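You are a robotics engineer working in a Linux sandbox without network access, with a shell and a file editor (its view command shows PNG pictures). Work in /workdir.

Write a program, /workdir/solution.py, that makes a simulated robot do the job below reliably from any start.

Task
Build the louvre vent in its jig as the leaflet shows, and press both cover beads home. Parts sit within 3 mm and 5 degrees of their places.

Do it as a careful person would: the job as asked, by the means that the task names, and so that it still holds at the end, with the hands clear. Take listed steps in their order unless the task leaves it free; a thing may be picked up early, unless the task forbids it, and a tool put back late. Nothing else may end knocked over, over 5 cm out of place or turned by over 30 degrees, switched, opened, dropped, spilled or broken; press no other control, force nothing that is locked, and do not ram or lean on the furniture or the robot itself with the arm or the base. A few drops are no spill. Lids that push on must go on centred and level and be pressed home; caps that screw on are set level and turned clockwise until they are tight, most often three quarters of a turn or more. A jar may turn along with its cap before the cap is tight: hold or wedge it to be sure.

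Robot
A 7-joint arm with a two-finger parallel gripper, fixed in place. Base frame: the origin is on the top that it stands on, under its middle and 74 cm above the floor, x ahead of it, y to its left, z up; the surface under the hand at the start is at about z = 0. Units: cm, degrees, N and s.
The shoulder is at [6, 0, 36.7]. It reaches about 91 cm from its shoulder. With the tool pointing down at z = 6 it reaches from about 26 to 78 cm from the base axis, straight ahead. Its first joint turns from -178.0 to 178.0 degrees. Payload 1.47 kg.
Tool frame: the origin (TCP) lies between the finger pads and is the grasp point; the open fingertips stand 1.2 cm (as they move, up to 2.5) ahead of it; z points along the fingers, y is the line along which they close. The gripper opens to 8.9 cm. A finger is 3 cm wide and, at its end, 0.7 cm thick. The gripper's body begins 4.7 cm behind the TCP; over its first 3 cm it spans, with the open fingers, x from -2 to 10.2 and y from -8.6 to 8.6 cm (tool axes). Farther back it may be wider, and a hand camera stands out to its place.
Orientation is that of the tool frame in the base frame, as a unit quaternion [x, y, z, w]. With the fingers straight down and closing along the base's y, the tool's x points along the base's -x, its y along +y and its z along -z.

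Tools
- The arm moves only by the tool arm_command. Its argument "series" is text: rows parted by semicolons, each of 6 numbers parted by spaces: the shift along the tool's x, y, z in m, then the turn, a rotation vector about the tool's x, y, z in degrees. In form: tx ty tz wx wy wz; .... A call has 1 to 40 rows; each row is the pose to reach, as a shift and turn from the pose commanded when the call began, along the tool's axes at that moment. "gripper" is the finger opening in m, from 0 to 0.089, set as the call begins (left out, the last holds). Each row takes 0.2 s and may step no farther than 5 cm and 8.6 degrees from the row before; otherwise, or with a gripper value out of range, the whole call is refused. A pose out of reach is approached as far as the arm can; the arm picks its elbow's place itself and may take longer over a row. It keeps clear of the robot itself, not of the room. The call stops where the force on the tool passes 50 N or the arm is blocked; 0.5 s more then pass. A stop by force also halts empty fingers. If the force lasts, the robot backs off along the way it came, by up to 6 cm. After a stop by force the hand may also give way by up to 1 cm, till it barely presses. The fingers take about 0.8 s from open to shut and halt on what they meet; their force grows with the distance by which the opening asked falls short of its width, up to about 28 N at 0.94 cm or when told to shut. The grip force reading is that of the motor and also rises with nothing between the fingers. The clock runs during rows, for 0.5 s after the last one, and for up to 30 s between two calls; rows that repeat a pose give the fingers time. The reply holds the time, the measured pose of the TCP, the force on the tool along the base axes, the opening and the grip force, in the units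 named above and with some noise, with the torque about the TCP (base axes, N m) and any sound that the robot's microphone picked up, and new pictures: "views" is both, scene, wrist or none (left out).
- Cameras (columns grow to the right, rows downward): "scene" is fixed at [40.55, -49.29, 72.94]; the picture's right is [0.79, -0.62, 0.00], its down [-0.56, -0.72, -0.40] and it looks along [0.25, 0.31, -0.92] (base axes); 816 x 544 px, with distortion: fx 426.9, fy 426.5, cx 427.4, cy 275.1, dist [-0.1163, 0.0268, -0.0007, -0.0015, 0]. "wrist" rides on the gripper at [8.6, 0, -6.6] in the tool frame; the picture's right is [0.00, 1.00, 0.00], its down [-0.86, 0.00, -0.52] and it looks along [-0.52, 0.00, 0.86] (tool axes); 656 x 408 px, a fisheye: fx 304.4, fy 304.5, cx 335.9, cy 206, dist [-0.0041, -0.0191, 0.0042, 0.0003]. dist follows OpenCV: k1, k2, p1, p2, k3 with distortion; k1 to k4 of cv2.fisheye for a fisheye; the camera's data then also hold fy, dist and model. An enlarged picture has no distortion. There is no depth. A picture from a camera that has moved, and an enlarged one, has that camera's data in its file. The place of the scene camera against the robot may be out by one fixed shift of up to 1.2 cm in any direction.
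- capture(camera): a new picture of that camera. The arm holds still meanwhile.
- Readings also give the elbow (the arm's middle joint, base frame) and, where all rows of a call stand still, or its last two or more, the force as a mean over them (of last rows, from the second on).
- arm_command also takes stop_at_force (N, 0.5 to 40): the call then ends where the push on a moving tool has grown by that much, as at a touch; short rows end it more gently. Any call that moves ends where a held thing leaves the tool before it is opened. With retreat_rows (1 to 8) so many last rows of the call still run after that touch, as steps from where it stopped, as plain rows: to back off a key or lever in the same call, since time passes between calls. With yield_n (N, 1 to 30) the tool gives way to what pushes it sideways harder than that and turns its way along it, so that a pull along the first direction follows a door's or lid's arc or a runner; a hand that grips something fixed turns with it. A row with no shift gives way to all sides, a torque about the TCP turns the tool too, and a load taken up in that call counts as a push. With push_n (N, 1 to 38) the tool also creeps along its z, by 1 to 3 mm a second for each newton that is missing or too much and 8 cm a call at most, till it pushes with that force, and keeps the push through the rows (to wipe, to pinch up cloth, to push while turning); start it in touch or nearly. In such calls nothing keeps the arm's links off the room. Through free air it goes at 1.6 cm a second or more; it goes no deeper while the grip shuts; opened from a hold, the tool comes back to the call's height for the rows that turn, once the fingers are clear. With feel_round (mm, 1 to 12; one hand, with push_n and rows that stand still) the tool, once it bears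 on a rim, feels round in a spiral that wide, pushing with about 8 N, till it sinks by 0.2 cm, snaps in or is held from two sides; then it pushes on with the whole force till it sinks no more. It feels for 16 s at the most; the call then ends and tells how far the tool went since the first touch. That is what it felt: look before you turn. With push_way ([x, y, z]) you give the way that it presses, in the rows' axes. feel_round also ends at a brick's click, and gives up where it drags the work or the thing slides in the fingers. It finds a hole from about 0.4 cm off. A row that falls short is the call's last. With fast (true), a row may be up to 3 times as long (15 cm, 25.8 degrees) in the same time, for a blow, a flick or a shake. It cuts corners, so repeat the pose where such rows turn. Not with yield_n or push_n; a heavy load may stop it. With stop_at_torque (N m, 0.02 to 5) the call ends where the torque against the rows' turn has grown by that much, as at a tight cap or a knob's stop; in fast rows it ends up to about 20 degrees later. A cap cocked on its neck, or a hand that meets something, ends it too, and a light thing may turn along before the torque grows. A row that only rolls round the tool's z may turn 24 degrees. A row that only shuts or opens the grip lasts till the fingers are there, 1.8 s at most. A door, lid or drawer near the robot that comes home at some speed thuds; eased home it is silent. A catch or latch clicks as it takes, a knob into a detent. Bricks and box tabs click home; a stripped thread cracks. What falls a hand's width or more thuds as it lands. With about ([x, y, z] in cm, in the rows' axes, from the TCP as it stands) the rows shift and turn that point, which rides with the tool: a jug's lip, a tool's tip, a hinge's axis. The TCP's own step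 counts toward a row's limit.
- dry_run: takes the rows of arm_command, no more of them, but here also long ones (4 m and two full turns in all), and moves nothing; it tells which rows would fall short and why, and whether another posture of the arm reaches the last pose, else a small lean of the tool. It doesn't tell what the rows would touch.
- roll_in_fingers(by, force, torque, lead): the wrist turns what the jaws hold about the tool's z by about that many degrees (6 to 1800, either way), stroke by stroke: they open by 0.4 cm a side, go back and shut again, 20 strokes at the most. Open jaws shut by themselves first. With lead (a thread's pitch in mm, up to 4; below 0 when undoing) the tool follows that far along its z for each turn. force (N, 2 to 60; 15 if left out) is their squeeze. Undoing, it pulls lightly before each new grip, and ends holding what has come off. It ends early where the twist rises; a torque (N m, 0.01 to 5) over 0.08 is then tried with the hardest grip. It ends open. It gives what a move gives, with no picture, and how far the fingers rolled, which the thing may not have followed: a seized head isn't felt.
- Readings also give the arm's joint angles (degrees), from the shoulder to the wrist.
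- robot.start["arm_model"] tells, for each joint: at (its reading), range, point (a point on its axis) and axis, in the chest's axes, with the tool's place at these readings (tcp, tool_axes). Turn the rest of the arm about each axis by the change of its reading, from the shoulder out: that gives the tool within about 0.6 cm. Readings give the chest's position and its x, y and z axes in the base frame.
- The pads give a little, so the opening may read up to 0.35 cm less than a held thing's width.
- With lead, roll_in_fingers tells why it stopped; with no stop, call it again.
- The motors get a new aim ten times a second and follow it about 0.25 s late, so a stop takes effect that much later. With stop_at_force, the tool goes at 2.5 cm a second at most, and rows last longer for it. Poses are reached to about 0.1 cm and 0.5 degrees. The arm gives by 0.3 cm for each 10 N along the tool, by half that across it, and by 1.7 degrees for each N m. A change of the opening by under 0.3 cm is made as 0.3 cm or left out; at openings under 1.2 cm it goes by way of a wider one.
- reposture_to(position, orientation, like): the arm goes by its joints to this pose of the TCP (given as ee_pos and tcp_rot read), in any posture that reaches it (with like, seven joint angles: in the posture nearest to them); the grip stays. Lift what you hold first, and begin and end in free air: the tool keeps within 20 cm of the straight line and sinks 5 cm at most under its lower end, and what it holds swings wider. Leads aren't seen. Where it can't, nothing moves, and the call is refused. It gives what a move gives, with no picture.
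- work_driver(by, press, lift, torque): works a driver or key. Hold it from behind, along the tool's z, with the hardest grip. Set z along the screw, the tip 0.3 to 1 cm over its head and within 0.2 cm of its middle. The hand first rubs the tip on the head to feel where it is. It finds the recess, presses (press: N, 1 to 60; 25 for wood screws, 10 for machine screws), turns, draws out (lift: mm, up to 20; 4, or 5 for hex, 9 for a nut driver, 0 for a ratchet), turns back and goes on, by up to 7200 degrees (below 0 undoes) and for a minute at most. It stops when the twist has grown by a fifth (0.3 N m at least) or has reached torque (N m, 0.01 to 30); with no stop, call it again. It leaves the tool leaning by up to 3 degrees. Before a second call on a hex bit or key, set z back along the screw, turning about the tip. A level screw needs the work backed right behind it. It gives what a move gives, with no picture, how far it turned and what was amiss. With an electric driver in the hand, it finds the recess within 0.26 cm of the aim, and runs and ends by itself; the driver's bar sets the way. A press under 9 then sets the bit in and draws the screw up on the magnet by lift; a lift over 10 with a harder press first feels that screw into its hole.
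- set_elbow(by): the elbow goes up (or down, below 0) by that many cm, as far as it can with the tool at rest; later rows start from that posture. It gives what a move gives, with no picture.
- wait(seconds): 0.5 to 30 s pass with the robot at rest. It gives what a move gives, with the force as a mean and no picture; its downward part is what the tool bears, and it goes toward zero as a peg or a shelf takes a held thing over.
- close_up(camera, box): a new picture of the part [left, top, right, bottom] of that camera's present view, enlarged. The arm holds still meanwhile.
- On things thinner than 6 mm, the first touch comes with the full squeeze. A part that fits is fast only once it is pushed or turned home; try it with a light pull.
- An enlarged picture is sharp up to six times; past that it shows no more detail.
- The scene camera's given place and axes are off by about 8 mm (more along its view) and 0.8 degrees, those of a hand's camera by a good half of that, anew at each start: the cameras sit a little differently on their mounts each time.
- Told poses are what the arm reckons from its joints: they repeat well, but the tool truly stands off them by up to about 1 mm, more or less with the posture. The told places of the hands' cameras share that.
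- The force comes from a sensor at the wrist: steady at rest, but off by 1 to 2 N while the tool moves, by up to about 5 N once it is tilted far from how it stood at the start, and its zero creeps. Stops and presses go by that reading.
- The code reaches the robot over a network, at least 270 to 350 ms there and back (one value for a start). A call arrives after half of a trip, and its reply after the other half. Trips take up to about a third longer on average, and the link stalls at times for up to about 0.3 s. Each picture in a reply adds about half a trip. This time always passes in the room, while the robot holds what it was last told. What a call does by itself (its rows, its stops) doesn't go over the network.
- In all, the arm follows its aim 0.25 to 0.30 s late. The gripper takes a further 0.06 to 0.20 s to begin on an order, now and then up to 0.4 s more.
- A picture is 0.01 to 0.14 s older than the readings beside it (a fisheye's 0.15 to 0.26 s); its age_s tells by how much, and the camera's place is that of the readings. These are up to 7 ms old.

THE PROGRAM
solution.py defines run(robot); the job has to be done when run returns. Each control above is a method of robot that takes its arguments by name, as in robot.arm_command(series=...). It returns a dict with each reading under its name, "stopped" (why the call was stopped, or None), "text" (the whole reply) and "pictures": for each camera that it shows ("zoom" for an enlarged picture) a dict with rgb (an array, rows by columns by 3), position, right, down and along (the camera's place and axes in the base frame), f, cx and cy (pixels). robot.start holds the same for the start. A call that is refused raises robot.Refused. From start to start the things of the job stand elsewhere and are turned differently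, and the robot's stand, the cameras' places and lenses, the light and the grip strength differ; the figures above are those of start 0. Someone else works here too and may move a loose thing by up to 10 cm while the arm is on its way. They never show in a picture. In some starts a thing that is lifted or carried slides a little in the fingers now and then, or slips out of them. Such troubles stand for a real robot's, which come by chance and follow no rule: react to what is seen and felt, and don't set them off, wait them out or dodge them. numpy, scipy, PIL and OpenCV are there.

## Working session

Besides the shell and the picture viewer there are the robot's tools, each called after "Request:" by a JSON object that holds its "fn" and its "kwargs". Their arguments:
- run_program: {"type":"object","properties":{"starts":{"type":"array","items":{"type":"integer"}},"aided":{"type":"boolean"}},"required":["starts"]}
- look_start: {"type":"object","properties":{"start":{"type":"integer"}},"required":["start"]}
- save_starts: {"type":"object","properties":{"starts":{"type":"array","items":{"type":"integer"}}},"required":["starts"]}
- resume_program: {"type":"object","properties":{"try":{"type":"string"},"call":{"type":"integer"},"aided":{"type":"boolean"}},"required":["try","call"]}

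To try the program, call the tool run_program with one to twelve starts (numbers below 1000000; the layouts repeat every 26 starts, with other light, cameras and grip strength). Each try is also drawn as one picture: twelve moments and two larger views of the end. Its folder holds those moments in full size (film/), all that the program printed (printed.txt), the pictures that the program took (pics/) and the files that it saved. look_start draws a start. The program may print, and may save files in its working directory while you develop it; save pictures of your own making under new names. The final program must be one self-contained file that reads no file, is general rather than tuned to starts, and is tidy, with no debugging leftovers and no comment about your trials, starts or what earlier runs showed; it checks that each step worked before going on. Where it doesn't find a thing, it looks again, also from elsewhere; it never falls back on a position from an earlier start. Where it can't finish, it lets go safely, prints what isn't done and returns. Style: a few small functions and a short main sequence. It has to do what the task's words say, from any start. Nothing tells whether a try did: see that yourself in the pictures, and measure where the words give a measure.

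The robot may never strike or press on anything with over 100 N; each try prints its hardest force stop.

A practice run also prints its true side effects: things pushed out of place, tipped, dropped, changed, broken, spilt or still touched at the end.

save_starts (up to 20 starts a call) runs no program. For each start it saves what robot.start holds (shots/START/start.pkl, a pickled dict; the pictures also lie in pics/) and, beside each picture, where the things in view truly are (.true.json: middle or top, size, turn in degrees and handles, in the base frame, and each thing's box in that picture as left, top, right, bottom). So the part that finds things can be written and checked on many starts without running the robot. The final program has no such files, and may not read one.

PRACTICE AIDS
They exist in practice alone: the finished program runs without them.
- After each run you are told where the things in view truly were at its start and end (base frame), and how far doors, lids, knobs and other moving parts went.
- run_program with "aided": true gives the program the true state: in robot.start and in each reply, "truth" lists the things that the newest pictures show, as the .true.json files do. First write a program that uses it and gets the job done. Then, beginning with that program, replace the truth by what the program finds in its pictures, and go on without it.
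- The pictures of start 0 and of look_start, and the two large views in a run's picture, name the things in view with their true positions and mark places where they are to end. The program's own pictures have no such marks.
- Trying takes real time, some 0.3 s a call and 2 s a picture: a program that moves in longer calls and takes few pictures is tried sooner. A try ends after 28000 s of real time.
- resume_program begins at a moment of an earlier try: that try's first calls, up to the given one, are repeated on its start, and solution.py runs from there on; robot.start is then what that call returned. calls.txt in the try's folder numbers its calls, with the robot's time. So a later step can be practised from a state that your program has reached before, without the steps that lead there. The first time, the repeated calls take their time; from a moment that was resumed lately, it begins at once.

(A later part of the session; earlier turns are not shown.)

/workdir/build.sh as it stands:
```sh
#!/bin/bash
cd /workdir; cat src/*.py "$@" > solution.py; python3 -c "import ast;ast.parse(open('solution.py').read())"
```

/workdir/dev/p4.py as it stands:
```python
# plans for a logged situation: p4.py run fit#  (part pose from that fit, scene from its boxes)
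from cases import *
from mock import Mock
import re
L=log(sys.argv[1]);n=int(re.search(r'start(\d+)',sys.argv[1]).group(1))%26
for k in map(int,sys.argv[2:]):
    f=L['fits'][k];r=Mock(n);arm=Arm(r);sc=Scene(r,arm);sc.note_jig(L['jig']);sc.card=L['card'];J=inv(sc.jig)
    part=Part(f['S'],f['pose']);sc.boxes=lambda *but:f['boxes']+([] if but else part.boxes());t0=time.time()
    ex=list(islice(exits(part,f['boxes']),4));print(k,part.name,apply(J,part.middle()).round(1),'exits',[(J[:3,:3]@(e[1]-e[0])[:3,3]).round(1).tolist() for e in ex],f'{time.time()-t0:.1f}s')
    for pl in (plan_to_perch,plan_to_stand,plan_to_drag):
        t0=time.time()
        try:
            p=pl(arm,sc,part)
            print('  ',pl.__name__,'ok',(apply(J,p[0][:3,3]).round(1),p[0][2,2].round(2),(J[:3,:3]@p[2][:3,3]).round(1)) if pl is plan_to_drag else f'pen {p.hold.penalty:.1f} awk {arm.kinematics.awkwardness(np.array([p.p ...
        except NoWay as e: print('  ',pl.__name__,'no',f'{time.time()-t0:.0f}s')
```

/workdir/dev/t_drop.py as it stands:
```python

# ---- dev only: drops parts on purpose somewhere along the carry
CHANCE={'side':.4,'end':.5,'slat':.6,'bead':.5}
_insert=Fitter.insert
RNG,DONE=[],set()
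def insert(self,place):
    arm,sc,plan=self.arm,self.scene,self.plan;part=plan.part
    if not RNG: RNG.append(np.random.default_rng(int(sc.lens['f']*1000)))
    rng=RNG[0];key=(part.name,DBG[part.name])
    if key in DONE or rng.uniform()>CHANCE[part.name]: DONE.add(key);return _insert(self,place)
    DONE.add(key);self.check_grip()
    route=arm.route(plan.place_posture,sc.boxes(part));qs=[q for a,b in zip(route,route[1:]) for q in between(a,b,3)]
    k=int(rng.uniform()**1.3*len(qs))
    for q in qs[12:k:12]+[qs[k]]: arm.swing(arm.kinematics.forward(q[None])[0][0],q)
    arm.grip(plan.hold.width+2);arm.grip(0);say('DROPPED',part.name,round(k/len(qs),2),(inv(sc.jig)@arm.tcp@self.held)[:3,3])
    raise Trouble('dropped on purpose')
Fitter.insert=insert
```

```bash
cd /workdir/dev && OMP_NUM_THREADS=1 timeout 500 python3 p4.py 023_start52 276 294 312 346 379 430; (OMP_NUM_THREADS=1 timeout 3000 python3 p2.py - 0 3 4 9 14 21 22 23 25 8 11 13 16 > /tmp/m1.txt 2>&1 &) ; (OMP_NUM_THREADS=1 timeout 3000 python3 p2.py - 1 2 5 6 7 10 12 15 17 18 19 20 24 > /tmp/m2.txt 2>&1 &); sleep 400; cat /tmp/m1.txt /tmp/m2.txt
```

```text
276 slat [21.7  5.   2.5] exits [[0.0, 0.0, 2.1], [0.0, 0.0, 2.1], [0.0, 0.0, 2.1], [0.0, 0.0, 2.1]] 0.0s
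   plan_to_perch ok pen 0.0 awk [0. 0.] 1s
   plan_to_stand ok pen 0.0 awk [0.  0.8] 1s
   plan_to_drag ok (array([21.7,  5. ,  6.9]), np.float64(-1.0), array([  0., -13.,   0.])) 0s
294 slat [25.2  5.1  2.6] exits [[0.0, 0.0, 2.1], [0.0, 0.0, 2.1], [0.0, 0.0, 2.1], [0.0, 0.0, 2.1]] 0.0s
   plan_to_perch ok pen 0.0 awk [0. 0.] 1s
   plan_to_stand ok pen 0.0 awk [0.  0.8] 1s
   plan_to_drag ok (array([25.3,  5.1,  7. ]), np.float64(-1.0), array([  0., -13.,   0.])) 0s
312 slat [25.1  5.   2.5] exits [[0.0, 0.0, 2.1], [0.0, 0.0, 2.1], [0.0, 0.0, 2.1], [0.0, 0.0, 2.1]] 0.0s
   plan_to_perch ok pen 0.0 awk [0.1 0. ] 1s
   plan_to_stand ok pen 0.0 awk [0.1 0.8] 1s
   plan_to_drag ok (array([25.3,  5. ,  6.9]), np.float64(-1.0), array([  0., -13.,   0.])) 0s
346 slat [21.6  5.   2.6] exits [[0.0, 0.0, 2.1], [0.0, 0.0, 2.1], [0.0, 0.0, 2.1], [0.0, 0.0, 2.1]] 0.0s
   plan_to_perch ok pen 0.0 awk [0. 0.] 1s
   plan_to_stand ok pen 0.0 awk [0.  0.8] 1s
   plan_to_drag ok (array([21.7,  5. ,  7. ]), np.float64(-1.0), array([ -0., -13.,   0.])) 0s
379 slat [39.3  5.1  2.6] exits [[0.0, 0.0, 2.1], [0.0, 0.0, 2.1], [0.0, 0.0, 2.1], [0.0, 0.0, 2.1]] 0.0s
   plan_to_perch ok pen 0.0 awk [0.1 0. ] 1s
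   plan_to_stand ok pen 0.0 awk [0.1 0.8] 1s
   plan_to_drag ok (array([39.3,  5.2,  7. ]), np.float64(-1.0), array([  0., -13.,   0.])) 0s
430 slat [32.3  5.1  2.6] exits [[0.0, 0.0, 2.1], [0.0, 0.0, 2.1], [0.0, 0.0, 2.1], [0.0, 0.0, 2.1]] 0.0s
   plan_to_perch ok pen 0.0 awk [0. 0.] 1s
   plan_to_stand ok pen 0.0 awk [0.  0.8] 1s
   plan_to_drag ok (array([32.3,  5.1,  7. ]), np.float64(-1.0), array([  0., -13.,   0.])) 0s
0 ~1 si:2.2(t30>30)x si:2.2(t30>30)x en:0.4x ~1 en:1.0x PARK[ 28. -16.] en:0.4x sl:1.5x ~1 sl:1.5x sl:0.0x ~1 sl:0.0x ~1 sl:0.0x sl:0.0x ~1 be:0.0x ~2[2s] ~1 be:0.0x ~1 38s
3 si:0.4x ~2 ~1 si:2.9(t30>30)x ~3 en:0.4x en:1.9(t30>30)x ~1 sl:1.5x ~2 sl:1.5x sl:0.0x ~1 sl:0.0x ~1 sl:0.0x ~1 sl:0.5x be:0.0x ~2 ~1 ~1 be:0.7x ~1 39s
4 si:0.4x si:1.1x ~2 ~1 en:0.4x en:0.0x ~2 sl:1.5x ~2 sl:1.5x sl:0.0x sl:0.0x sl:0.0x sl:0.0x ~1 be:0.7x ~1 PARK[-0. -4.] be:1.7(t15>15)x ~1 be:0.0x ~2 32s
9 ~1 si:0.4x si:0.4x ~2 en:0.6x ~2 en:1.9(t30>30)x sl:1.5x ~1 sl:1.5x sl:0.0x sl:0.0x sl:0.0x sl:0.0x ~1 ~1 be:0.0x ~1 ~2 be:0.0x ~1 30s
14 ~1 si:3.7(t30>30)x si:1.1x ~3 ~1 en:0.4x en:0.4x ~1 sl:1.5x ~1 sl:1.5x sl:0.0x sl:0.0x sl:0.0x sl:0.0x ~1 ~1 be:0.0x ~2[2s] ~1 be:0.0x ~1 34s
21 ~2 si:0.4x si:0.4x en:0.0x en:0.0x sl:1.9(t15>42)x ~1 sl:1.5x sl:0.5x sl:1.6(t13>40)x ~1 sl:2.1(t13>40)x sl:4.0(t20>42)x ~1 be:0.0x ~1 be:0.0x ~2 38s
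22 si:0.4x ~1 si:0.4x en:0.0x en:0.0x sl:1.9(t15>42)x ~1 sl:1.5x sl:0.5x sl:1.6(t13>40)x ~1 sl:2.1(t13>40)x sl:4.0(t20>42)x ~1 ~2 be:0.0x ~2 ~1 be:0.0x ~3 39s
23 si:0.0x si:0.0x en:1.9(t30>30)x ~1 ~2[4s] en:0.0x ~2 sl:1.9(t15>42)x ~2 ~1 sl:2.0(t0>40)x ~1 sl:1.4x ~1 sl:1.9(t15>42)x ~1 ~1 sl:1.9(t15>42)x ~1 ~2 sl:1.9(t15>42)x ~1 ~2 ~1 be:2.0(t16>8)x ~1 PARK[-2. -4.] be:0.7x be:3.0(t24>13)x PARK[-2. -4.] be:0.7x 55s
25 si:2.9(t30>30)x ~1 si:0.4x ~1 en:3.0(t24>12)x PARK[  6. -23.] en:0.4x en:0.4x sl:1.5x sl:1.5x sl:0.0x sl:0.0x sl:0.0x sl:0.9x be:0.0x ~3 be:0.0x ~2 34s
8 si:1.1x si:2.2(t30>30)x ~1 en:0.4x en:0.4x ~2 sl:1.5x ~2 sl:1.5x sl:0.0x ~1 sl:0.0x ~1 sl:0.0x ~1 sl:0.0x be:0.7x ~4 PARK[ 7. -4.] be:3.2(t15>15)x ~2 be:0.0x ~2 36s
   MOCK: row unreachable [22.88  6.56  9.33]
1 si:0.4x si:1.1x ~1 en:1.0x en:1.9(t30>30)x sl:1.5x ~1 sl:1.5x sl:0.0x sl:0.5x sl:0.5x sl:0.5x ~1 be:0.0x ~2 ~1 ~1 be:1.0x ~1 37s
2 si:0.0x ~1 si:0.8x ~1 ~1 en:0.4x ~1 en:0.0x ~2 sl:1.5x ~1 sl:1.5x sl:0.0x sl:0.0x sl:0.0x sl:0.0x ~1 ~1 be:2.2(t15>15)x ~3 ~1 ~1 be:0.0x ~1 39s
5 si:0.4x ~1 si:0.0x ~3 en:0.0x en:0.4x sl:1.5x sl:1.5x sl:0.0x sl:0.0x sl:0.0x ~1 sl:0.0x ~1 ~1 be:0.0x ~2 ~1 ~1 be:0.0x ~2 36s
6 si:0.4x si:0.4x ~2 en:0.4x en:0.4x ~1 sl:1.5x sl:1.5x sl:0.0x ~1 sl:0.0x ~1 sl:0.0x ~1 sl:0.0x ~1 be:0.0x ~3 be:0.0x ~1 34s
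7 si:1.9(t15>15)x si:2.2(t30>30)x en:0.6x en:0.4x ~1 sl:1.5x ~1 sl:1.5x sl:0.0x ~1 sl:0.0x ~1 sl:0.0x ~1 sl:0.0x ~1 be:1.0x ~2 be:0.0x ~2 34s
   MOCK: row unreachable [22.88 -6.48  9.33]
10 ~2 si:1.1x ~1 si:2.9(t30>30)x ~2[4s] ~2 en:0.4x en:2.6(t30>30)x sl:1.5x ~2 sl:1.5x ~1 sl:0.0x sl:0.0x sl:0.5x ~1 sl:0.5x ~1 ~2 ~1 be:0.0x ~2 ~1 be:1.0x ~2 43s
12 si:1.9(t15>15)x si:1.9(t15>15)x en:0.4x en:0.6x ~1 sl:1.5x ~1 sl:1.5x sl:0.0x ~1 sl:0.0x ~1 sl:0.0x ~1 sl:0.9x be:0.0x ~2 be:0.0x ~2 36s
   MOCK: row unreachable [22.84 -5.44 12.83]
   MOCK: row unreachable [22.88 -6.48  9.33]
15 si:2.2(t30>30)x ~2 si:0.8x ~3[3s] ~1 en:0.4x ~1 en:0.4x ~3 sl:1.5x ~1 sl:1.5x sl:0.0x ~1 sl:0.0x ~1 sl:0.5x sl:0.5x ~1 be:0.0x ~1[2s] be:1.0x ~2 38s
17 si:1.1x si:1.9(t15>15)x en:0.0x en:0.4x ~2 sl:1.5x ~1 sl:1.5x sl:0.0x sl:0.0x sl:0.0x sl:0.0x be:3.7(t20>42)x ~3 PARK[ 0. -4.] be:2.5(t15>15)x be:0.0x ~1 ~1 34s
   MOCK: row unreachable [22.88  6.56  9.33]
18 ~1 si:0.4x ~1 si:1.1x ~1 en:1.9(t30>30)x en:0.4x ~1 sl:1.5x ~1 sl:1.5x sl:0.0x sl:0.5x sl:0.5x sl:0.5x ~1 be:0.0x ~2 ~1 ~1 be:1.0x ~1 31s
19 ~1 si:0.4x si:1.1x ~2 ~1 en:0.4x en:0.4x sl:1.5x sl:1.5x sl:0.0x ~1 sl:0.0x ~1 sl:0.0x ~1 sl:0.0x ~1 ~1 be:0.0x ~2[2s] ~2 be:0.0x ~3 31s
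```

```bash
cd /workdir && sleep 60; tail -n +11 /tmp/m1.txt; tail -n 3 /tmp/m2.txt; pgrep -fa p2.py; grep -n "row unreachable" -B12 dev/mock.py | head -50; grep -n "recognised" runs/023_start52/log.txt | head -12 | cut -c1-100; cp -r src dev/src_c8
```

```text
11 si:1.5x si:2.2(t30>30)x en:0.4x en:0.4x ~1 sl:1.5x sl:1.5x sl:0.0x sl:0.0x sl:0.0x sl:0.0x ~1 ~1 be:0.7x ~1 PARK[ 0. -4.] be:2.5(t15>15)x ~1 be:0.0x ~2 31s
13 si:2.9(t30>30)x ~1 si:2.2(t30>30)x en:0.4x en:0.4x sl:1.5x ~1 sl:1.5x sl:0.0x ~1 sl:0.0x ~1 sl:0.0x sl:0.0x ~1 be:0.7x ~2 PARK[ 0. -4.] be:1.1x PARK[ 0. -4.] be:3.2(t15>15)x ~1 ~1 be:0.0x ~2 34s
16 si:0.4x si:0.0x ~3 en:0.4x en:0.4x ~1 sl:1.5x sl:1.5x sl:0.0x sl:0.0x sl:0.0x ~1 sl:0.0x ~1 ~1 be:3.7(t20>42)x ~3 PARK[ 4. -4.] be:3.2(t15>15)x ~1 ~1 be:0.0x ~2 33s
19 ~1 si:0.4x si:1.1x ~2 ~1 en:0.4x en:0.4x sl:1.5x sl:1.5x sl:0.0x ~1 sl:0.0x ~1 sl:0.0x ~1 sl:0.0x ~1 ~1 be:0.0x ~2[2s] ~2 be:0.0x ~3 31s
20 si:1.9(t15>15)x si:1.1x en:0.0x en:0.4x sl:1.5x ~1 sl:1.5x sl:0.0x ~1 sl:0.0x ~1 sl:0.0x ~1 sl:0.9x be:0.0x ~2 be:0.0x ~1 34s
24 si:1.1x ~1 si:1.1x en:0.0x en:0.4x sl:1.5x sl:1.5x sl:0.0x sl:0.0x sl:0.0x sl:0.0x ~1 ~1 be:0.0x ~2 ~1 be:0.0x ~2 32s
7-    def reply(s):
8-        s.n+=1
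9-        return {'ee_pos':s.T[:3,3].tolist(),'tcp_rot':Rotation.from_matrix(s.T[:3,:3]).as_quat().tolist(),'joint angles':s.q.tolist(),'gripper_width':s.w,'ft_force':[0,0,0],'stopped':None,'text':''}
10-    def wait(s,seconds): return s.reply()
11-    def reposture_to(s,position,orientation,like):
12-        s.T=shift(*position);s.T[:3,:3]=Rotation.from_quat(orientation).as_matrix();s.q=np.array(like);return s.reply()
13-    def arm_command(s,series,gripper=None,**k):
14-        if gripper is not None: s.w=gripper*100
15-        T0=s.T
16-        for row in series.split(';'):
17-            s.T=T0@offset(np.array(row.split(),float)*[100,100,100,1,1,1])
18-            q,c=s.k.solve(s.T[None],s.q[None],15)
19:            if not np.isfinite(c[0]): print('   MOCK: row unreachable',s.T[:3,3])
16:  recognised#13 side v[14, 15] 1.93 d=[  0.01  -0.01  -0.    -0.29  -2.01 179.96]
53:  recognised#34 side v[19, 20] 1.89 d=[ -0.02   0.01   0.    -0.16  -0.52 179.93]
81:  recognised#49 side v[22, 23] 1.95 d=[  0.15   4.22  -2.88 -90.34   3.78  -3.7 ]
125:  recognised#65 end v[29, 30] 1.97 d=[-0.18  0.    0.    0.54 -5.06  0.1 ]
138:  recognised#72 end v[32, 33] 1.98 d=[ 0.03  0.01  0.04  0.06  0.47 -0.01]
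162:  recognised#81 end v[36, 37] 1.95 d=[-0.01 -0.02  0.02 -0.11 -0.25 -0.06]
182:  recognised#88 end v[39, 40] 1.93 d=[ -0.56  -1.82  -1.23  -0.87 -90.96 154.57]
206:  recognised#97 end v[43, 44] 1.93 d=[-0.08  0.17  0.11  0.24 -0.27 -0.02]
249:  recognised#116 end v[53, 54] 1.98 d=[ 0.03  0.04  0.04 -0.09 -0.17 -0.09]
288:  recognised#130 slat v[60, 61] 1.86 d=[ 0.39 -4.99 -2.05 88.52 10.76 11.09]
312:  recognised#139 slat v[64, 65] 1.88 d=[ -0.15  -0.15  -4.01 179.72  -2.47   0.27]
379:  recognised#166 slat v[73, 74] 1.92 d=[ -1.66  -0.32  -0.26 -82.73  19.64   1.87]
```

```bash
cd /workdir/dev && OMP_NUM_THREADS=1 timeout 500 python3 p4.py 023_start52 166 $(grep "recognised" ../runs/023_start52/log.txt | sed -n '13,15p' | sed 's/.*#\([0-9]*\).*/\1/'); cd .. && ./build.sh dev/t_dbg.py dev/t_drop.py
```

```text
166 slat [28.4  4.1  3.6] exits [[0.0, 0.0, 2.1], [0.0, 0.0, 2.1], [0.0, 0.0, 2.1], [0.0, 0.0, 2.1]] 0.0s
   plan_to_perch no 1s
   plan_to_stand ok pen 0.9 awk [0.3 1.8] 1s
   plan_to_drag ok (array([28.3,  4.1,  6.3]), np.float64(-1.0), array([-7.5, -2.8,  0. ])) 0s
175 slat [29.  5.  7.] exits [[0.0, 0.0, 2.1], [0.0, 0.0, 2.1], [0.0, 0.0, 2.1], [0.0, 0.0, 2.1]] 0.0s
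   plan_to_perch ok pen 1.4 awk [0.8 0. ] 1s
   plan_to_stand ok pen 0.9 awk [3.7 2.3] 0s
   plan_to_drag ok (array([28.7,  5. ,  9.4]), np.float64(-1.0), array([0.2, 4. , 0. ])) 0s
195 slat [27.   2.9  2. ] exits [[0.0, 0.0, 2.1], [0.0, 0.0, 2.1], [0.0, 0.0, 2.1], [0.0, 0.0, 2.1]] 0.0s
   plan_to_perch no 0s
   plan_to_stand ok pen 0.9 awk [0.  2.3] 1s
   plan_to_drag ok (array([27. ,  2.9,  4.7]), np.float64(-1.0), array([ 1. , -7.9,  0. ])) 0s
204 slat [29.8  0.7  6.9] exits [[0.0, 0.0, 2.1], [0.0, 0.0, 2.1], [0.0, 0.0, 2.1], [0.0, 0.0, 2.1]] 0.0s
   plan_to_perch ok pen 0.4 awk [0.7 0.1] 1s
   plan_to_stand ok pen 1.9 awk [1.8 0.8] 1s
   plan_to_drag ok (array([29.5,  0.7,  9.4]), np.float64(-1.0), array([  0.1, -13. ,   0. ])) 0s
```

```bash
cd /workdir/dev && grep -n "^ locate slat" -B3 ../runs/023_start52/log.txt | grep "recognised\|locate" | sed -n '9,16p' | cut -c1-130
```

```text
(no output)
```

```bash
cd /workdir/dev && grep "recognised#\| locate " ../runs/023_start52/log.txt | sed -n '26,44p' | cut -c1-130
```

```text
 locate c482 t949.3 slat [ 39.91 -36.55   6.96] jig [29.  5.  7.] yaw 176.5 roll 86 pitch -57.2
  recognised#195 slat v[83, 84] 1.79 d=[ 0.18 -0.19 -2.02 89.75  1.46  0.98]
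 locate c528 t1046.1 slat [ 37.82 -34.58   1.97] jig [27.   2.9  2. ] yaw -142.9 roll 90 pitch -0.3
  recognised#204 slat v[87, 88] 1.84 d=[  0.06  -1.06  -4.03 179.17  17.25  -0.05]
 locate c556 t1103.4 slat [ 35.69 -37.36   6.94] jig [29.8  0.7  6.9] yaw -179.6 roll -90 pitch -56.2
  recognised#224 slat v[93, 94] 1.95 d=[ -1.2   -0.4    3.14 -25.61 -56.76 161.92]
 locate c604 t1209.1 slat [ 37.08 -18.15   5.66] jig [10.6  2.1  5.7] yaw -101.3 roll -40 pitch -13.6
  recognised#237 slat v[96, 97] 1.94 d=[ 0.    0.09 -0.05 -0.11 -0.01 -0.02]
 locate c617 t1231.3 slat [ 37.09 -18.19   5.56] jig [10.6  2.1  5.6] yaw -101.4 roll -40 pitch -13.6
  recognised#243 slat v[98, 99] 1.93 d=[ 0.75  3.01  1.94  0.05  9.12 -0.26]
 locate c632 t1262.4 slat [ 36.87 -17.71   5.03] jig [10.2  1.9  5. ] yaw -107.8 roll -42 pitch -20.0
  recognised#249 slat v[100, 101] 1.26 d=[ -1.84   2.72   3.42 -41.63   3.46 -51.11]
  recognised#255 slat v[105, 106] 1.30 d=[-0.58 -0.53  0.23 -5.66  5.55 -9.16]
  recognised#261 slat v[110, 111] 1.35 d=[-0.71 -0.73 -0.   10.21 -0.88 -6.14]
  recognised#267 slat v[121, 122] 1.14 d=[  1.84  10.2   -3.52   6.04 136.49  50.82]
  recognised#276 slat v[125, 126] 1.83 d=[-0.08  0.07 -0.17  1.43  0.12  0.13]
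 locate c745 t1492.4 slat [ 39.92 -29.24   2.46] jig [21.7  5.   2.5] yaw 90.1 roll 2 pitch -0.0
  recognised#285 slat v[129, 130] 1.90 d=[-0.04  0.02 -0.11  1.02 -0.01  0.01]
 locate c770 t1566.2 slat [ 39.9  -29.28   2.45] jig [21.7  4.9  2.5] yaw 90.0 roll 1 pitch -0.1
```

```bash
cd /workdir/dev && OMP_NUM_THREADS=1 timeout 500 python3 p4.py 023_start52 224 237 243
```

```text
224 slat [10.6  2.1  5.7] exits [[2.4, -1.2, 3.0], [2.4, -1.2, 3.0], [2.4, -1.2, 3.0], [2.4, -1.2, 3.0]] 0.0s
   plan_to_perch ok pen 0.0 awk [0.4 0. ] 1s
   plan_to_stand no 1s
   plan_to_drag ok (array([10.4,  2.1,  8.3]), np.float64(-1.0), array([-7.8,  1.6,  0. ])) 0s
237 slat [10.6  2.1  5.6] exits [[2.4, -1.2, 3.0], [2.4, -1.2, 3.0], [2.4, -1.2, 3.0], [2.4, -1.2, 3.0]] 0.0s
   plan_to_perch ok pen 0.4 awk [0.3 0.1] 1s
   plan_to_stand no 1s
   plan_to_drag ok (array([10.4,  2.1,  8.2]), np.float64(-1.0), array([-3.9,  0.8,  0. ])) 0s
243 slat [10.2  1.9  5. ] exits [[2.2, -1.8, 2.8]] 0.2s
   plan_to_perch ok pen 0.5 awk [0.4 0. ] 1s
   plan_to_stand no 1s
   plan_to_drag ok (array([9.9, 1.9, 7.6]), np.float64(-1.0), array([-7.8, -1.7,  0. ])) 0s
```

Request:
{"fn": "run_program", "kwargs": {"starts": [66,61,10,52,12,73,74,75]}}

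```text
start 66: the program ran to its end; ended at 1721 s after 868 calls; force stops 0; side effects: none; picture: runs/024_start66/film.png
truly, at the start (base frame, cm): louvre slat middle [40.0, -24.3, 2.5], turned -90.0 degrees; louvre slat middle [40.0, -27.8, 2.5], turned -90.0 degrees; louvre slat middle [40.0, -31.3, 2.5], turned -90.0 degrees; louvre slat middle [40.0, -34.8, 2.5], turned -90.0 degrees; louvre slat middle [40.0, -38.3, 2.5], turned -90.0 degrees; louvre slat middle [40.0, -41.8, 2.5], turned -90.0 degrees; louvre side middle [21.7, 15.0, 2.0], turned -4.0 degrees; louvre end middle [21.7, -25.2, 2.0], turned -4.0 degrees; louvre side middle [29.5, 22.9, 2.0], turned 1.0 degrees; louvre end middle [18.1, -38.2, 2.0], turned 102.0 degrees; cover bead middle [40.0, 31.3, 1.2], turned 0.0 degrees; cover bead middle [36.4, 45.6, 0.9], turned -38.0 degrees; leaflet middle [57.1, 3.6, 13.3], turned -90.0 degrees
truly, at the end (base frame, cm): louvre slat middle [35.0, -10.2, 3.0], turned -90.0 degrees; louvre slat middle [35.0, -7.1, 3.0], turned -90.0 degrees; louvre slat middle [35.0, -4.0, 3.0], turned 90.0 degrees; louvre slat middle [35.1, -0.9, 3.0], turned -90.0 degrees; louvre slat middle [35.1, 2.2, 3.0], turned 90.0 degrees; louvre slat middle [35.1, 5.3, 3.0], turned 90.0 degrees; louvre side middle [27.9, -2.5, 2.8], turned -90.0 degrees; louvre end middle [35.0, -13.7, 2.8], turned 90.0 degrees; louvre side middle [42.1, -2.5, 2.8], turned -90.0 degrees; louvre end middle [35.0, 8.7, 2.8], turned 90.0 degrees; cover bead middle [27.9, -2.5, 4.9], turned 90.0 degrees; cover bead middle [42.1, -2.5, 4.9], turned -90.0 degrees; leaflet middle [57.1, 3.6, 13.3], turned -90.0 degrees
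Mishap with a part (side): dropped on purpose.
Mishap with a part (end): dropped on purpose.
Mishap with a part (slat): dropped on purpose.
Mishap with a part (slat): dropped on purpose.
Mishap with a part (slat): dropped on purpose.
Mishap with a part (slat): dropped on purpose.
Mishap with a part (bead): dropped on purpose.
The vent is built and both beads have snapped home.

start 61: the program ran to its end; ended at 2682 s after 1422 calls; force stops 0; side effects: none; picture: runs/024_start61/film.png
truly, at the start (base frame, cm): louvre slat middle [40.0, -19.3, 2.5], turned -90.0 degrees; louvre slat middle [40.0, -22.8, 2.5], turned -90.0 degrees; louvre slat middle [40.0, -26.3, 2.5], turned -90.0 degrees; louvre slat middle [40.0, -29.8, 2.5], turned -90.0 degrees; louvre slat middle [40.0, -33.3, 2.5], turned -90.0 degrees; louvre slat middle [40.0, -36.8, 2.5], turned -90.0 degrees; louvre side middle [28.4, 22.5, 2.0], turned -176.0 degrees; louvre end middle [20.2, 2.4, 2.0], turned -150.0 degrees; louvre side middle [26.5, 29.6, 2.0], turned 9.0 degrees; louvre end middle [12.9, -20.2, 2.0], turned 141.0 degrees; cover bead middle [40.0, 36.3, 1.2], turned 0.0 degrees; cover bead middle [37.1, 48.8, 1.0], turned -134.0 degrees; leaflet middle [58.7, 5.5, 13.3], turned -90.0 degrees
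truly, at the end (base frame, cm): louvre slat middle [44.0, -19.4, 7.1], turned 88.0 degrees; louvre slat middle [38.5, -22.7, 3.1], turned -91.0 degrees; louvre slat middle [40.0, -26.2, 2.5], turned -90.0 degrees; louvre slat middle [39.9, -30.0, 2.5], turned -90.0 degrees; louvre slat middle [40.0, -33.3, 2.5], turned -90.0 degrees; louvre slat middle [40.0, -36.8, 2.5], turned -90.0 degrees; louvre side middle [27.1, 2.7, 3.7], turned -91.0 degrees; louvre end middle [34.5, 13.8, 2.8], turned -91.0 degrees; louvre side middle [41.5, 2.5, 3.1], turned -91.0 degrees; louvre end middle [34.1, -8.6, 2.8], turned 89.0 degrees; cover bead middle [40.0, 36.3, 1.2], turned 0.0 degrees; cover bead middle [37.1, 48.8, 1.0], turned -134.0 degrees; leaflet middle [58.7, 5.5, 13.3], turned -90.0 degrees
Mishap with a part (side): dropped on purpose.
Mishap with a part (side): the fingers met something on their way down.
Mishap with a part (side): the fingers met something on their way down.
Mishap with a part (end): dropped on purpose.
Mishap with a part (slat): dropped on purpose.
Mishap with a part (slat): it has not stayed in its place.
Mishap with a part (slat): the picture does not show its place clearly.
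Mishap with a part (slat): the fingers did not close on it.
Mishap with a part (slat): it does not go in.
Mishap with a part (slat): it does not go in.
Mishap with a part (slat): it does not go in.
Mishap with a part (slat): the picture does not show its place clearly.
Mishap with a part (slat): the picture does not show its place clearly.
Mishap with a part (slat): the picture does not show its place clearly.
Mishap with a part (slat): the picture does not show its place clearly.
Mishap with a part (slat): the picture does not show its place clearly.
Mishap with a part (slat): it does not go in.
Mishap with a part (slat): the picture does not show its place clearly.
Mishap with a part (slat): the picture does not show its place clearly.
Mishap with a part (slat): the picture does not show its place clearly.
Mishap with a part (slat): the picture does not show its place clearly.
Mishap with a part (slat): the picture does not show its place clearly.
The vent is not finished: a part (slat) could not be put in its place. Not built in: bead, bead, slat, slat, slat, slat, slat, slat.

start 10: the program ran to its end; ended at 3490 s after 1372 calls; force stops 1, the hardest at 62 N; side effects: none; picture: runs/024_start10/film.png
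truly, at the start (base frame, cm): louvre slat middle [35.0, -24.3, 2.5], turned -90.0 degrees; louvre slat middle [35.0, -27.8, 2.5], turned -90.0 degrees; louvre slat middle [35.0, -31.3, 2.5], turned -90.0 degrees; louvre slat middle [35.0, -34.8, 2.5], turned -90.0 degrees; louvre slat middle [35.0, -38.3, 2.5], turned -90.0 degrees; louvre slat middle [35.0, -41.8, 2.5], turned -90.0 degrees; louvre side middle [25.7, 17.9, 2.0], turned -4.0 degrees; louvre end middle [15.6, -39.5, 2.0], turned -69.0 degrees; louvre side middle [19.7, 23.5, 2.0], turned -2.0 degrees; louvre end middle [19.7, -18.9, 2.0], turned 78.0 degrees; cover bead middle [29.8, 30.5, 1.1], turned 10.0 degrees; cover bead middle [48.0, 47.3, 0.9], turned 147.0 degrees; leaflet middle [51.7, 1.9, 13.3], turned -91.0 degrees
truly, at the end (base frame, cm): 
Mishap with a part (side): dropped on purpose.
Mishap with a part (end): dropped on purpose.
Mishap with a part (slat): dropped on purpose.
Mishap with a part (slat): dropped on purpose.
Mishap with a part (slat): dropped on purpose.
Mishap with a part (slat): the fingers met something on their way down.
Mishap with a part (slat): dropped on purpose.
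Mishap with a part (slat): it does not go in.
Mishap with a part (bead): dropped on purpose.
The vent is not finished: a part (bead) could not be put in its place. Not built in: bead.

start 52: the program ran to its end; ended at 1770 s after 921 calls; force stops 0; side effects: none; picture: runs/024_start52/film.png
truly, at the start (base frame, cm): louvre slat middle [40.0, -29.3, 2.5], turned -90.0 degrees; louvre slat middle [40.0, -32.8, 2.5], turned -90.0 degrees; louvre slat middle [40.0, -36.3, 2.5], turned -90.0 degrees; louvre slat middle [40.0, -39.8, 2.5], turned -90.0 degrees; louvre slat middle [40.0, -43.3, 2.5], turned -90.0 degrees; louvre slat middle [40.0, -46.8, 2.5], turned -90.0 degrees; louvre side middle [21.5, 13.5, 2.0], turned -7.0 degrees; louvre end middle [17.2, -34.2, 2.0], turned -111.0 degrees; louvre side middle [28.9, 20.0, 2.0], turned -3.0 degrees; louvre end middle [55.9, -54.1, 2.0], turned 125.0 degrees; cover bead middle [40.0, 26.3, 1.2], turned 0.0 degrees; cover bead middle [35.0, 35.0, 0.9], turned -171.0 degrees; leaflet middle [57.8, -5.0, 13.3], turned -89.0 degrees
truly, at the end (base frame, cm): louvre slat middle [35.0, -15.3, 3.0], turned 90.0 degrees; louvre slat middle [35.0, -12.2, 3.0], turned 90.0 degrees; louvre slat middle [35.0, -9.1, 3.0], turned 90.0 degrees; louvre slat middle [35.0, -6.0, 3.0], turned -90.0 degrees; louvre slat middle [35.0, -2.9, 3.0], turned 90.0 degrees; louvre slat middle [35.0, 0.2, 3.0], turned -90.0 degrees; louvre side middle [27.9, -7.5, 2.8], turned -90.0 degrees; louvre end middle [35.0, 3.7, 2.8], turned -90.0 degrees; louvre side middle [42.1, -7.5, 2.8], turned -90.0 degrees; louvre end middle [35.0, -18.7, 2.8], turned 90.0 degrees; cover bead middle [42.1, -7.5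, 4.9], turned -90.0 degrees; cover bead middle [27.9, -7.5, 4.9], turned 90.0 degrees; leaflet middle [57.8, -5.0, 13.3], turned -89.0 degrees
Mishap with a part (side): dropped on purpose.
Mishap with a part (end): dropped on purpose.
Mishap with a part (slat): dropped on purpose.
Mishap with a part (slat): dropped on purpose.
Mishap with a part (slat): it does not go in.
Mishap with a part (slat): dropped on purpose.
Mishap with a part (slat): dropped on purpose.
Mishap with a part (bead): dropped on purpose.
The vent is built and both beads have snapped home.

start 12: the program ran to its end; ended at 1777 s after 862 calls; force stops 0; side effects: none; picture: runs/024_start12/film.png
truly, at the start (base frame, cm): louvre slat middle [63.1, -6.5, 2.5], turned -45.0 degrees; louvre slat middle [65.6, -9.0, 2.5], turned -45.0 degrees; louvre slat middle [68.1, -11.5, 2.5], turned -45.0 degrees; louvre slat middle [70.5, -13.9, 2.5], turned -45.0 degrees; louvre slat middle [73.0, -16.4, 2.5], turned -45.0 degrees; louvre slat middle [75.5, -18.9, 2.5], turned -45.0 degrees; louvre side middle [26.2, 11.8, 2.0], turned 51.0 degrees; louvre end middle [48.4, -13.7, 2.0], turned -92.0 degrees; louvre side middle [22.1, 16.8, 2.0], turned 40.0 degrees; louvre end middle [63.2, -26.0, 2.0], turned -110.0 degrees; cover bead middle [23.8, 32.7, 1.2], turned 45.0 degrees; cover bead middle [14.5, 41.4, 1.0], turned 80.0 degrees
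truly, at the end (base frame, cm): louvre slat middle [49.7, -0.2, 3.0], turned -45.0 degrees; louvre slat middle [47.6, 2.0, 3.0], turned 135.0 degrees; louvre slat middle [45.4, 4.2, 3.0], turned -45.0 degrees; louvre slat middle [43.2, 6.4, 3.0], turned 135.0 degrees; louvre slat middle [41.0, 8.6, 3.0], turned -45.0 degrees; louvre slat middle [38.7, 10.8, 3.0], turned -45.0 degrees; louvre side middle [39.2, 0.3, 2.8], turned -45.0 degrees; louvre end middle [36.3, 13.2, 2.8], turned -45.0 degrees; louvre side middle [49.2, 10.3, 2.8], turned -45.0 degrees; louvre end middle [52.2, -2.6, 2.8], turned -45.0 degrees; cover bead middle [49.2, 10.3, 4.9], turned -45.0 degrees; cover bead middle [39.2, 0.3, 4.9], turned 135.0 degrees; leaflet middle [55.9, 24.2, 13.3], turned -45.0 degrees
Mishap with a part (side): dropped on purpose.
Mishap with a part (side): the fingers did not close on it.
Mishap with a part (end): dropped on purpose.
Mishap with a part (slat): dropped on purpose.
Mishap with a part (slat): dropped on purpose.
Mishap with a part (slat): dropped on purpose.
Mishap with a part (slat): dropped on purpose.
Mishap with a part (bead): dropped on purpose.
The vent is built and both beads have snapped home.

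start 73: the program ran to its end; ended at 3077 s after 1498 calls; force stops 1, the hardest at 50 N; side effects: none; picture: runs/024_start73/film.png
truly, at the start (base frame, cm): louvre slat middle [70.2, -13.6, 2.5], turned -45.0 degrees; louvre slat middle [72.7, -16.1, 2.5], turned -45.0 degrees; louvre slat middle [75.1, -18.6, 2.5], turned -45.0 degrees; louvre slat middle [77.6, -21.0, 2.5], turned -45.0 degrees; louvre slat middle [80.1, -23.5, 2.5], turned -45.0 degrees; louvre slat middle [82.6, -26.0, 2.5], turned -45.0 degrees; louvre side middle [32.5, 8.8, 2.0], turned 47.0 degrees; louvre end middle [48.0, -23.8, 2.0], turned -138.0 degrees; louvre side middle [30.8, 14.5, 2.0], turned 47.0 degrees; louvre end middle [46.5, -35.7, 2.0], turned 30.0 degrees; cover bead middle [25.9, 33.9, 0.9], turned -135.0 degrees; cover bead middle [30.0, 25.0, 1.2], turned 56.0 degrees
truly, at the end (base frame, cm): louvre slat middle [56.8, -7.3, 3.0], turned -45.0 degrees; louvre slat middle [54.6, -5.1, 3.0], turned -45.0 degrees; louvre slat middle [50.2, -0.7, 3.0], turned 135.0 degrees; louvre slat middle [52.4, -2.9, 3.0], turned -45.0 degrees; louvre slat middle [48.1, 1.5, 3.0], turned -45.0 degrees; louvre slat middle [45.9, 3.7, 3.0], turned -45.0 degrees; louvre side middle [46.3, -6.8, 2.8], turned -45.0 degrees; louvre end middle [43.4, 6.2, 2.8], turned -45.0 degrees; louvre side middle [56.3, 3.2, 2.8], turned -45.0 degrees; louvre end middle [59.2, -9.7, 2.8], turned 135.0 degrees; cover bead middle [46.3, -6.8, 4.9], turned -45.0 degrees; cover bead middle [56.3, 3.2, 4.9], turned -45.0 degrees; leaflet middle [64.8, 16.5, 13.3], turned -48.0 degrees
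Mishap with a part (side): dropped on purpose.
Mishap with a part (end): dropped on purpose.
Mishap with a part (end): it does not go in.
Mishap with a part (slat): dropped on purpose.
Mishap with a part (slat): the hand was stopped (row 2 (row 2: the arm is stretched; short by 0.9 cm and 0.0 degrees)).
Mishap with a part (slat): dropped on purpose.
Mishap with a part (slat): it does not come free.
Mishap with a part (slat): the fingers met something on their way down.
Mishap with a part (slat): it does not come free.
Mishap with a part (slat): it does not come free.
Mishap with a part (slat): it does not come free.
Mishap with a part (slat): it does not come free.
Mishap with a part (slat): it does not come free.
Mishap with a part (slat): it does not come free.
Mishap with a part (slat): it does not come free.
Mishap with a part (slat): it does not come free.
Mishap with a part (slat): dropped on purpose.
Mishap with a part (slat): it cannot be put down.
Mishap with a part (slat): dropped on purpose.
Mishap with a part (slat): it cannot be put down.
Mishap with a part (bead): dropped on purpose.
The vent is built and both beads have snapped home.

start 74: the program ran to its end; ended at 2507 s after 1254 calls; force stops 0; side effects: none; picture: runs/024_start74/film.png
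truly, at the start (base frame, cm): louvre slat middle [70.2, -13.6, 2.5], turned -45.0 degrees; louvre slat middle [72.7, -16.1, 2.5], turned -45.0 degrees; louvre slat middle [75.1, -18.6, 2.5], turned -45.0 degrees; louvre slat middle [77.6, -21.0, 2.5], turned -45.0 degrees; louvre slat middle [80.1, -23.5, 2.5], turned -45.0 degrees; louvre slat middle [82.6, -26.0, 2.5], turned -45.0 degrees; louvre side middle [33.9, 6.3, 2.0], turned 37.0 degrees; louvre end middle [63.9, -26.9, 2.0], turned 95.0 degrees; louvre side middle [32.2, 15.5, 2.0], turned -139.0 degrees; louvre end middle [47.1, -32.2, 2.0], turned 68.0 degrees; cover bead middle [30.9, 25.7, 1.2], turned 45.0 degrees; cover bead middle [28.9, 44.2, 0.9], turned 79.0 degrees
truly, at the end (base frame, cm): louvre slat middle [56.8, -7.3, 3.0], turned 135.0 degrees; louvre slat middle [54.6, -5.0, 3.0], turned 135.0 degrees; louvre slat middle [52.4, -2.9, 3.0], turned -45.0 degrees; louvre slat middle [50.2, -0.7, 3.0], turned 135.0 degrees; louvre slat middle [79.9, -23.3, 2.5], turned -45.0 degrees; louvre slat middle [78.8, -28.1, 7.0], turned 135.0 degrees; louvre side middle [46.3, -6.8, 2.8], turned -45.0 degrees; louvre end middle [43.4, 6.2, 2.8], turned 135.0 degrees; louvre side middle [56.3, 3.2, 2.8], turned -45.0 degrees; louvre end middle [59.3, -9.7, 2.8], turned -45.0 degrees; cover bead middle [30.9, 25.7, 1.2], turned 45.0 degrees; cover bead middle [28.9, 44.2, 0.9], turned 79.0 degrees; leaflet middle [66.1, 17.5, 13.3], turned -45.0 degrees
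Mishap with a part (side): the hand was stopped (stopped in row 6: the held thing left the tool; the commanded pose is now the measured one).
Mishap with a part (side): dropped on purpose.
Mishap with a part (side): the arm was stopped on its way (the held thing left the tool; the commanded pose is now the measured one).
Mishap with a part (side): it does not go in.
Mishap with a part (side): it is the other way up.
Mishap with a part (end): the hand was stopped (stopped in row 6: the held thing left the tool; the commanded pose is now the measured one).
Mishap with a part (end): dropped on purpose.
Mishap with a part (slat): dropped on purpose.
Mishap with a part (slat): the hand was stopped (stopped in row 5: the held thing left the tool; the commanded pose is now the measured one).
Mishap with a part (slat): dropped on purpose.
Mishap with a part (slat): it does not come free.
Mishap with a part (slat): dropped on purpose.
Mishap with a part (slat): it does not come free.
Mishap with a part (slat): it does not come free.
Mishap with a part (slat): it does not come free.
Mishap with a part (slat): it does not come free.
Mishap with a part (slat): it does not come free.
Mishap with a part (slat): it does not come free.
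Mishap with a part (slat): dropped on purpose.
Mishap with a part (slat): it does not come free.
Mishap with a part (slat): it does not come free.
Mishap with a part (slat): it does not come free.
Mishap with a part (slat): it does not come free.
Mishap with a part (slat): it does not come free.
Mishap with a part (slat): it does not come free.
The vent is not finished: a part (slat) could not be put in its place. Not built in: bead, bead, slat, slat.

start 75: the program ran to its end; ended at 3492 s after 1547 calls; force stops 0; side effects: none; picture: runs/024_start75/film.png
truly, at the start (base frame, cm): louvre slat middle [35.0, 15.8, 2.5], turned -90.0 degrees; louvre slat middle [35.0, 12.3, 2.5], turned -90.0 degrees; louvre slat middle [35.0, 8.8, 2.5], turned -90.0 degrees; louvre slat middle [35.0, 5.3, 2.5], turned -90.0 degrees; louvre slat middle [35.0, 1.8, 2.5], turned -90.0 degrees; louvre slat middle [35.0, -1.7, 2.5], turned -90.0 degrees; louvre side middle [24.6, 60.0, 2.0], turned -2.0 degrees; louvre end middle [19.0, -5.0, 2.0], turned 107.0 degrees; louvre side middle [20.2, 66.8, 2.0], turned -1.0 degrees; louvre end middle [55.2, 12.5, 2.0], turned -177.0 degrees; cover bead middle [35.0, 71.3, 1.2], turned 0.0 degrees; cover bead middle [24.5, 78.5, 1.1], turned 164.0 degrees
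truly, at the end (base frame, cm): louvre slat middle [30.1, 39.0, 3.0], turned 90.0 degrees; louvre slat middle [30.0, 29.7, 3.0], turned 90.0 degrees; louvre slat middle [30.1, 32.8, 3.0], turned -90.0 degrees; louvre slat middle [36.7, 6.4, 7.0], turned 90.0 degrees; louvre slat middle [30.0, 35.9, 3.0], turned -90.0 degrees; louvre slat middle [39.2, -0.6, 7.0], turned 90.0 degrees; louvre side middle [22.9, 37.5, 2.8], turned -90.0 degrees; louvre end middle [30.0, 48.7, 2.8], turned 90.0 degrees; louvre side middle [37.1, 37.5, 2.8], turned -90.0 degrees; louvre end middle [30.0, 26.3, 2.8], turned -90.0 degrees; cover bead middle [35.0, 71.3, 1.2], turned 0.0 degrees; cover bead middle [24.5, 78.5, 1.1], turned 164.0 degrees
Mishap with a part (side): dropped on purpose.
Mishap with a part (end): dropped on purpose.
Mishap with a part (slat): dropped on purpose.
Mishap with a part (slat): dropped on purpose.
Mishap with a part (slat): it does not come free.
Mishap with a part (slat): it does not come free.
Mishap with a part (slat): it does not come free.
Mishap with a part (slat): the hand was stopped (stopped in row 6: the held thing left the tool; the commanded pose is now the measured one).
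Mishap with a part (slat): dropped on purpose.
Mishap with a part (slat): the hand was stopped (stopped in row 5: the held thing left the tool; the commanded pose is now the measured one).
Mishap with a part (slat): it does not come free.
Mishap with a part (slat): it does not come free.
Mishap with a part (slat): it does not come free.
Mishap with a part (slat): it does not come free.
Mishap with a part (slat): it does not come free.
Mishap with a part (slat): there is no free way for the hand.
Mishap with a part (slat): it does not come free.
Mishap with a part (slat): dropped on purpose.
Mishap with a part (slat): it has slipped out of the fingers.
Mishap with a part (slat): it does not come free.
Mishap with a part (slat): it does not come free.
Mishap with a part (slat): it does not come free.
Mishap with a part (slat): it does not come free.
Mishap with a part (slat): it does not come free.
Mishap with a part (slat): it does not come free.
The vent is not finished: a part (slat) could not be put in its place. Not built in: bead, bead, slat, slat.
```

```bash
cd /workdir; grep -B6 -A1 "does not come free" runs/024_start74/log.txt | grep -v "fit#" | cut -c1-190 | head -40; echo; grep -B6 "does not come free" runs/024_start75/log.txt | grep "STOP\|touch" | cut -c1-190 | head -12
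```

```text
 grip c779 t1526.1 0.00 -> 0.6
   STOP 780 arm_command stopped in row 4: the force on the tool changed by as much as was asked; the commanded pose now lies on the row's line, as far along as the tool got [1.7, -1.0, 0.6]
 touch c780 t1527.7 left 2.10 [-0.03 -0.42 -2.06  0.23 -0.07  0.07] F[ 1.7 -1.   0.6]
 touch c781 t1528.9 left 0.06 [-0.03  0.04 -0.01  0.36  0.12  0.11] F[ 0.7 -0.3  0.9]
 grip c782 t1530.8 2.06 -> 2.08
 release c783 t1532.6 
PRINT Mishap with a part (slat): it does not come free.
 touch c785 t1535.6 left 0.06 [0.03 0.03 0.04 0.36 0.12 0.11] F[-0.2  0.3 -0.1]
--
 grip c882 t1738.0 0.00 -> 0.6
   STOP 883 arm_command stopped in row 4: the force on the tool changed by as much as was asked; the commanded pose now lies on the row's line, as far along as the tool got [0.5, 1.8, 1.9]
 touch c883 t1739.5 left 1.91 [ 0.1  -0.38 -1.87  0.22  0.55 -0.  ] F[0.5 1.8 1.9]
 touch c884 t1740.8 left 0.17 [0.1  0.07 0.12 0.33 0.96 0.04] F[-0.2  1.9  4.2]
 grip c885 t1742.9 2.06 -> 2.08
 release c886 t1744.8 
PRINT Mishap with a part (slat): it does not come free.
 touch c888 t1747.8 left 0.10 [-0.05 -0.04 -0.08  0.27  0.22  0.28] F[ 0.8  0.1 -0.1]
--
 grip c900 t1772.0 0.00 -> 0.68
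   STOP 901 arm_command stopped in row 3: the force on the tool changed by as much as was asked; the commanded pose now lies on the row's line, as far along as the tool got [3.9, -2.1, -1.1]
 touch c901 t1773.5 left 1.88 [-0.07 -0.3  -1.85  0.12  0.11  0.11] F[ 3.9 -2.1 -1.1]
 touch c902 t1774.8 left 0.34 [-0.07  0.28  0.18 -0.2   0.1   0.13] F[ 5.1 -3.1  0.4]
 grip c903 t1777.0 1.71 -> 1.68
 release c904 t1779.1 
PRINT Mishap with a part (slat): it does not come free.
 touch c906 t1782.3 left 0.02 [ 0.02  0.   -0.    0.18  0.12  0.08] F[ 0.8  0.1 -0.2]
--
   STOP 919 arm_command stopped in row 4: the force on the tool changed by as much as was asked; the commanded pose now lies on the row's line, as far along as the tool got [3.0, -2.3, -1.0]
 touch c919 t1810.2 left 1.80 [-0.09 -0.29 -1.78  0.06  0.25  0.01] F[ 3.  -2.3 -1. ]
   STOP 920 arm_command stopped in row 2: the force on the tool changed by as much as was asked; the commanded pose now lies on the row's line, as far along as the tool got [2.9, -2.1, -1.1]
 touch c920 t1811.4 left 0.40 [-0.07  0.3   0.26  0.02  0.3   0.01] F[ 2.9 -2.1 -1.1]
 grip c921 t1813.3 1.71 -> 1.68
 release c922 t1815.4 
PRINT Mishap with a part (slat): it does not come free.
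 touch c924 t1818.4 left 0.05 [-0.    0.03  0.04  0.01  0.28  0.01] F[ 0.9 -0.1  0.2]
--
   STOP 937 arm_command stopped in row 3: the force on the tool changed by as much as was asked; the commanded pose now lies on the row's line, as far along as the tool got [3.7, -2.1, -1.0]
 touch c937 t1843.9 left 1.89 [-0.03 -0.31 -1.87  0.17  0.08  0.03] F[ 3.7 -2.1 -1. ]
   STOP 938 arm_command stopped in row 2: the force on the tool changed by as much as was asked; the commanded pose now lies on the row's line, as far along as the tool got [2.3, -0.5, -0.1]
 touch c938 t1845.1 left 0.33 [-0.04  0.28  0.17  0.19  0.08  0.04] F[ 2.3 -0.5 -0.1]

   STOP 582 arm_command stopped in row 3: the force on the tool changed by as much as was asked; the commanded pose now lies on the row's line, as far along as the tool got [0.1, -0.7, 7.1]
 touch c582 t1181.8 left 1.73 [ 1.16 -0.31 -1.25  0.27 -0.34  2.01] F[ 0.1 -0.7  7.1]
   STOP 583 arm_command stopped in row 2: the force on the tool changed by as much as was asked; the commanded pose now lies on the row's line, as far along as the tool got [0.4, -1.4, -1.1]
 touch c583 t1183.2 left 0.83 [-0.39 -0.73  0.05  0.18 -0.09  2.31] F[ 0.4 -1.4 -1.1]
   STOP 604 arm_command stopped in row 3: the force on the tool changed by as much as was asked; the commanded pose now lies on the row's line, as far along as the tool got [-0.4, -1.7, 0.7]
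 touch c604 t1232.7 left 1.97 [ 1.34 -0.27 -1.41  0.35  0.59  2.04] F[-0.4 -1.7  0.7]
   STOP 605 arm_command stopped in row 2: the force on the tool changed by as much as was asked; the commanded pose now lies on the row's line, as far along as the tool got [-0.7, -1.5, 0.1]
 touch c605 t1234.0 left 0.71 [-0.17 -0.69 -0.04 -0.22  0.37  2.82] F[-0.7 -1.5  0.1]
   STOP 627 arm_command stopped in row 3: the force on the tool changed by as much as was asked; the commanded pose now lies on the row's line, as far along as the tool got [-0.1, -0.6, 6.6]
 touch c627 t1285.1 left 1.72 [ 1.15 -0.29 -1.25  0.62 -0.28  1.79] F[-0.1 -0.6  6.6]
   STOP 628 arm_command stopped in row 2: the force on the tool changed by as much as was asked; the commanded pose now lies on the row's line, as far along as the tool got [0.6, -1.3, -1.4]
 touch c628 t1286.4 left 0.83 [-0.39 -0.73  0.02  0.36 -0.05  2.17] F[ 0.6 -1.3 -1.4]
```

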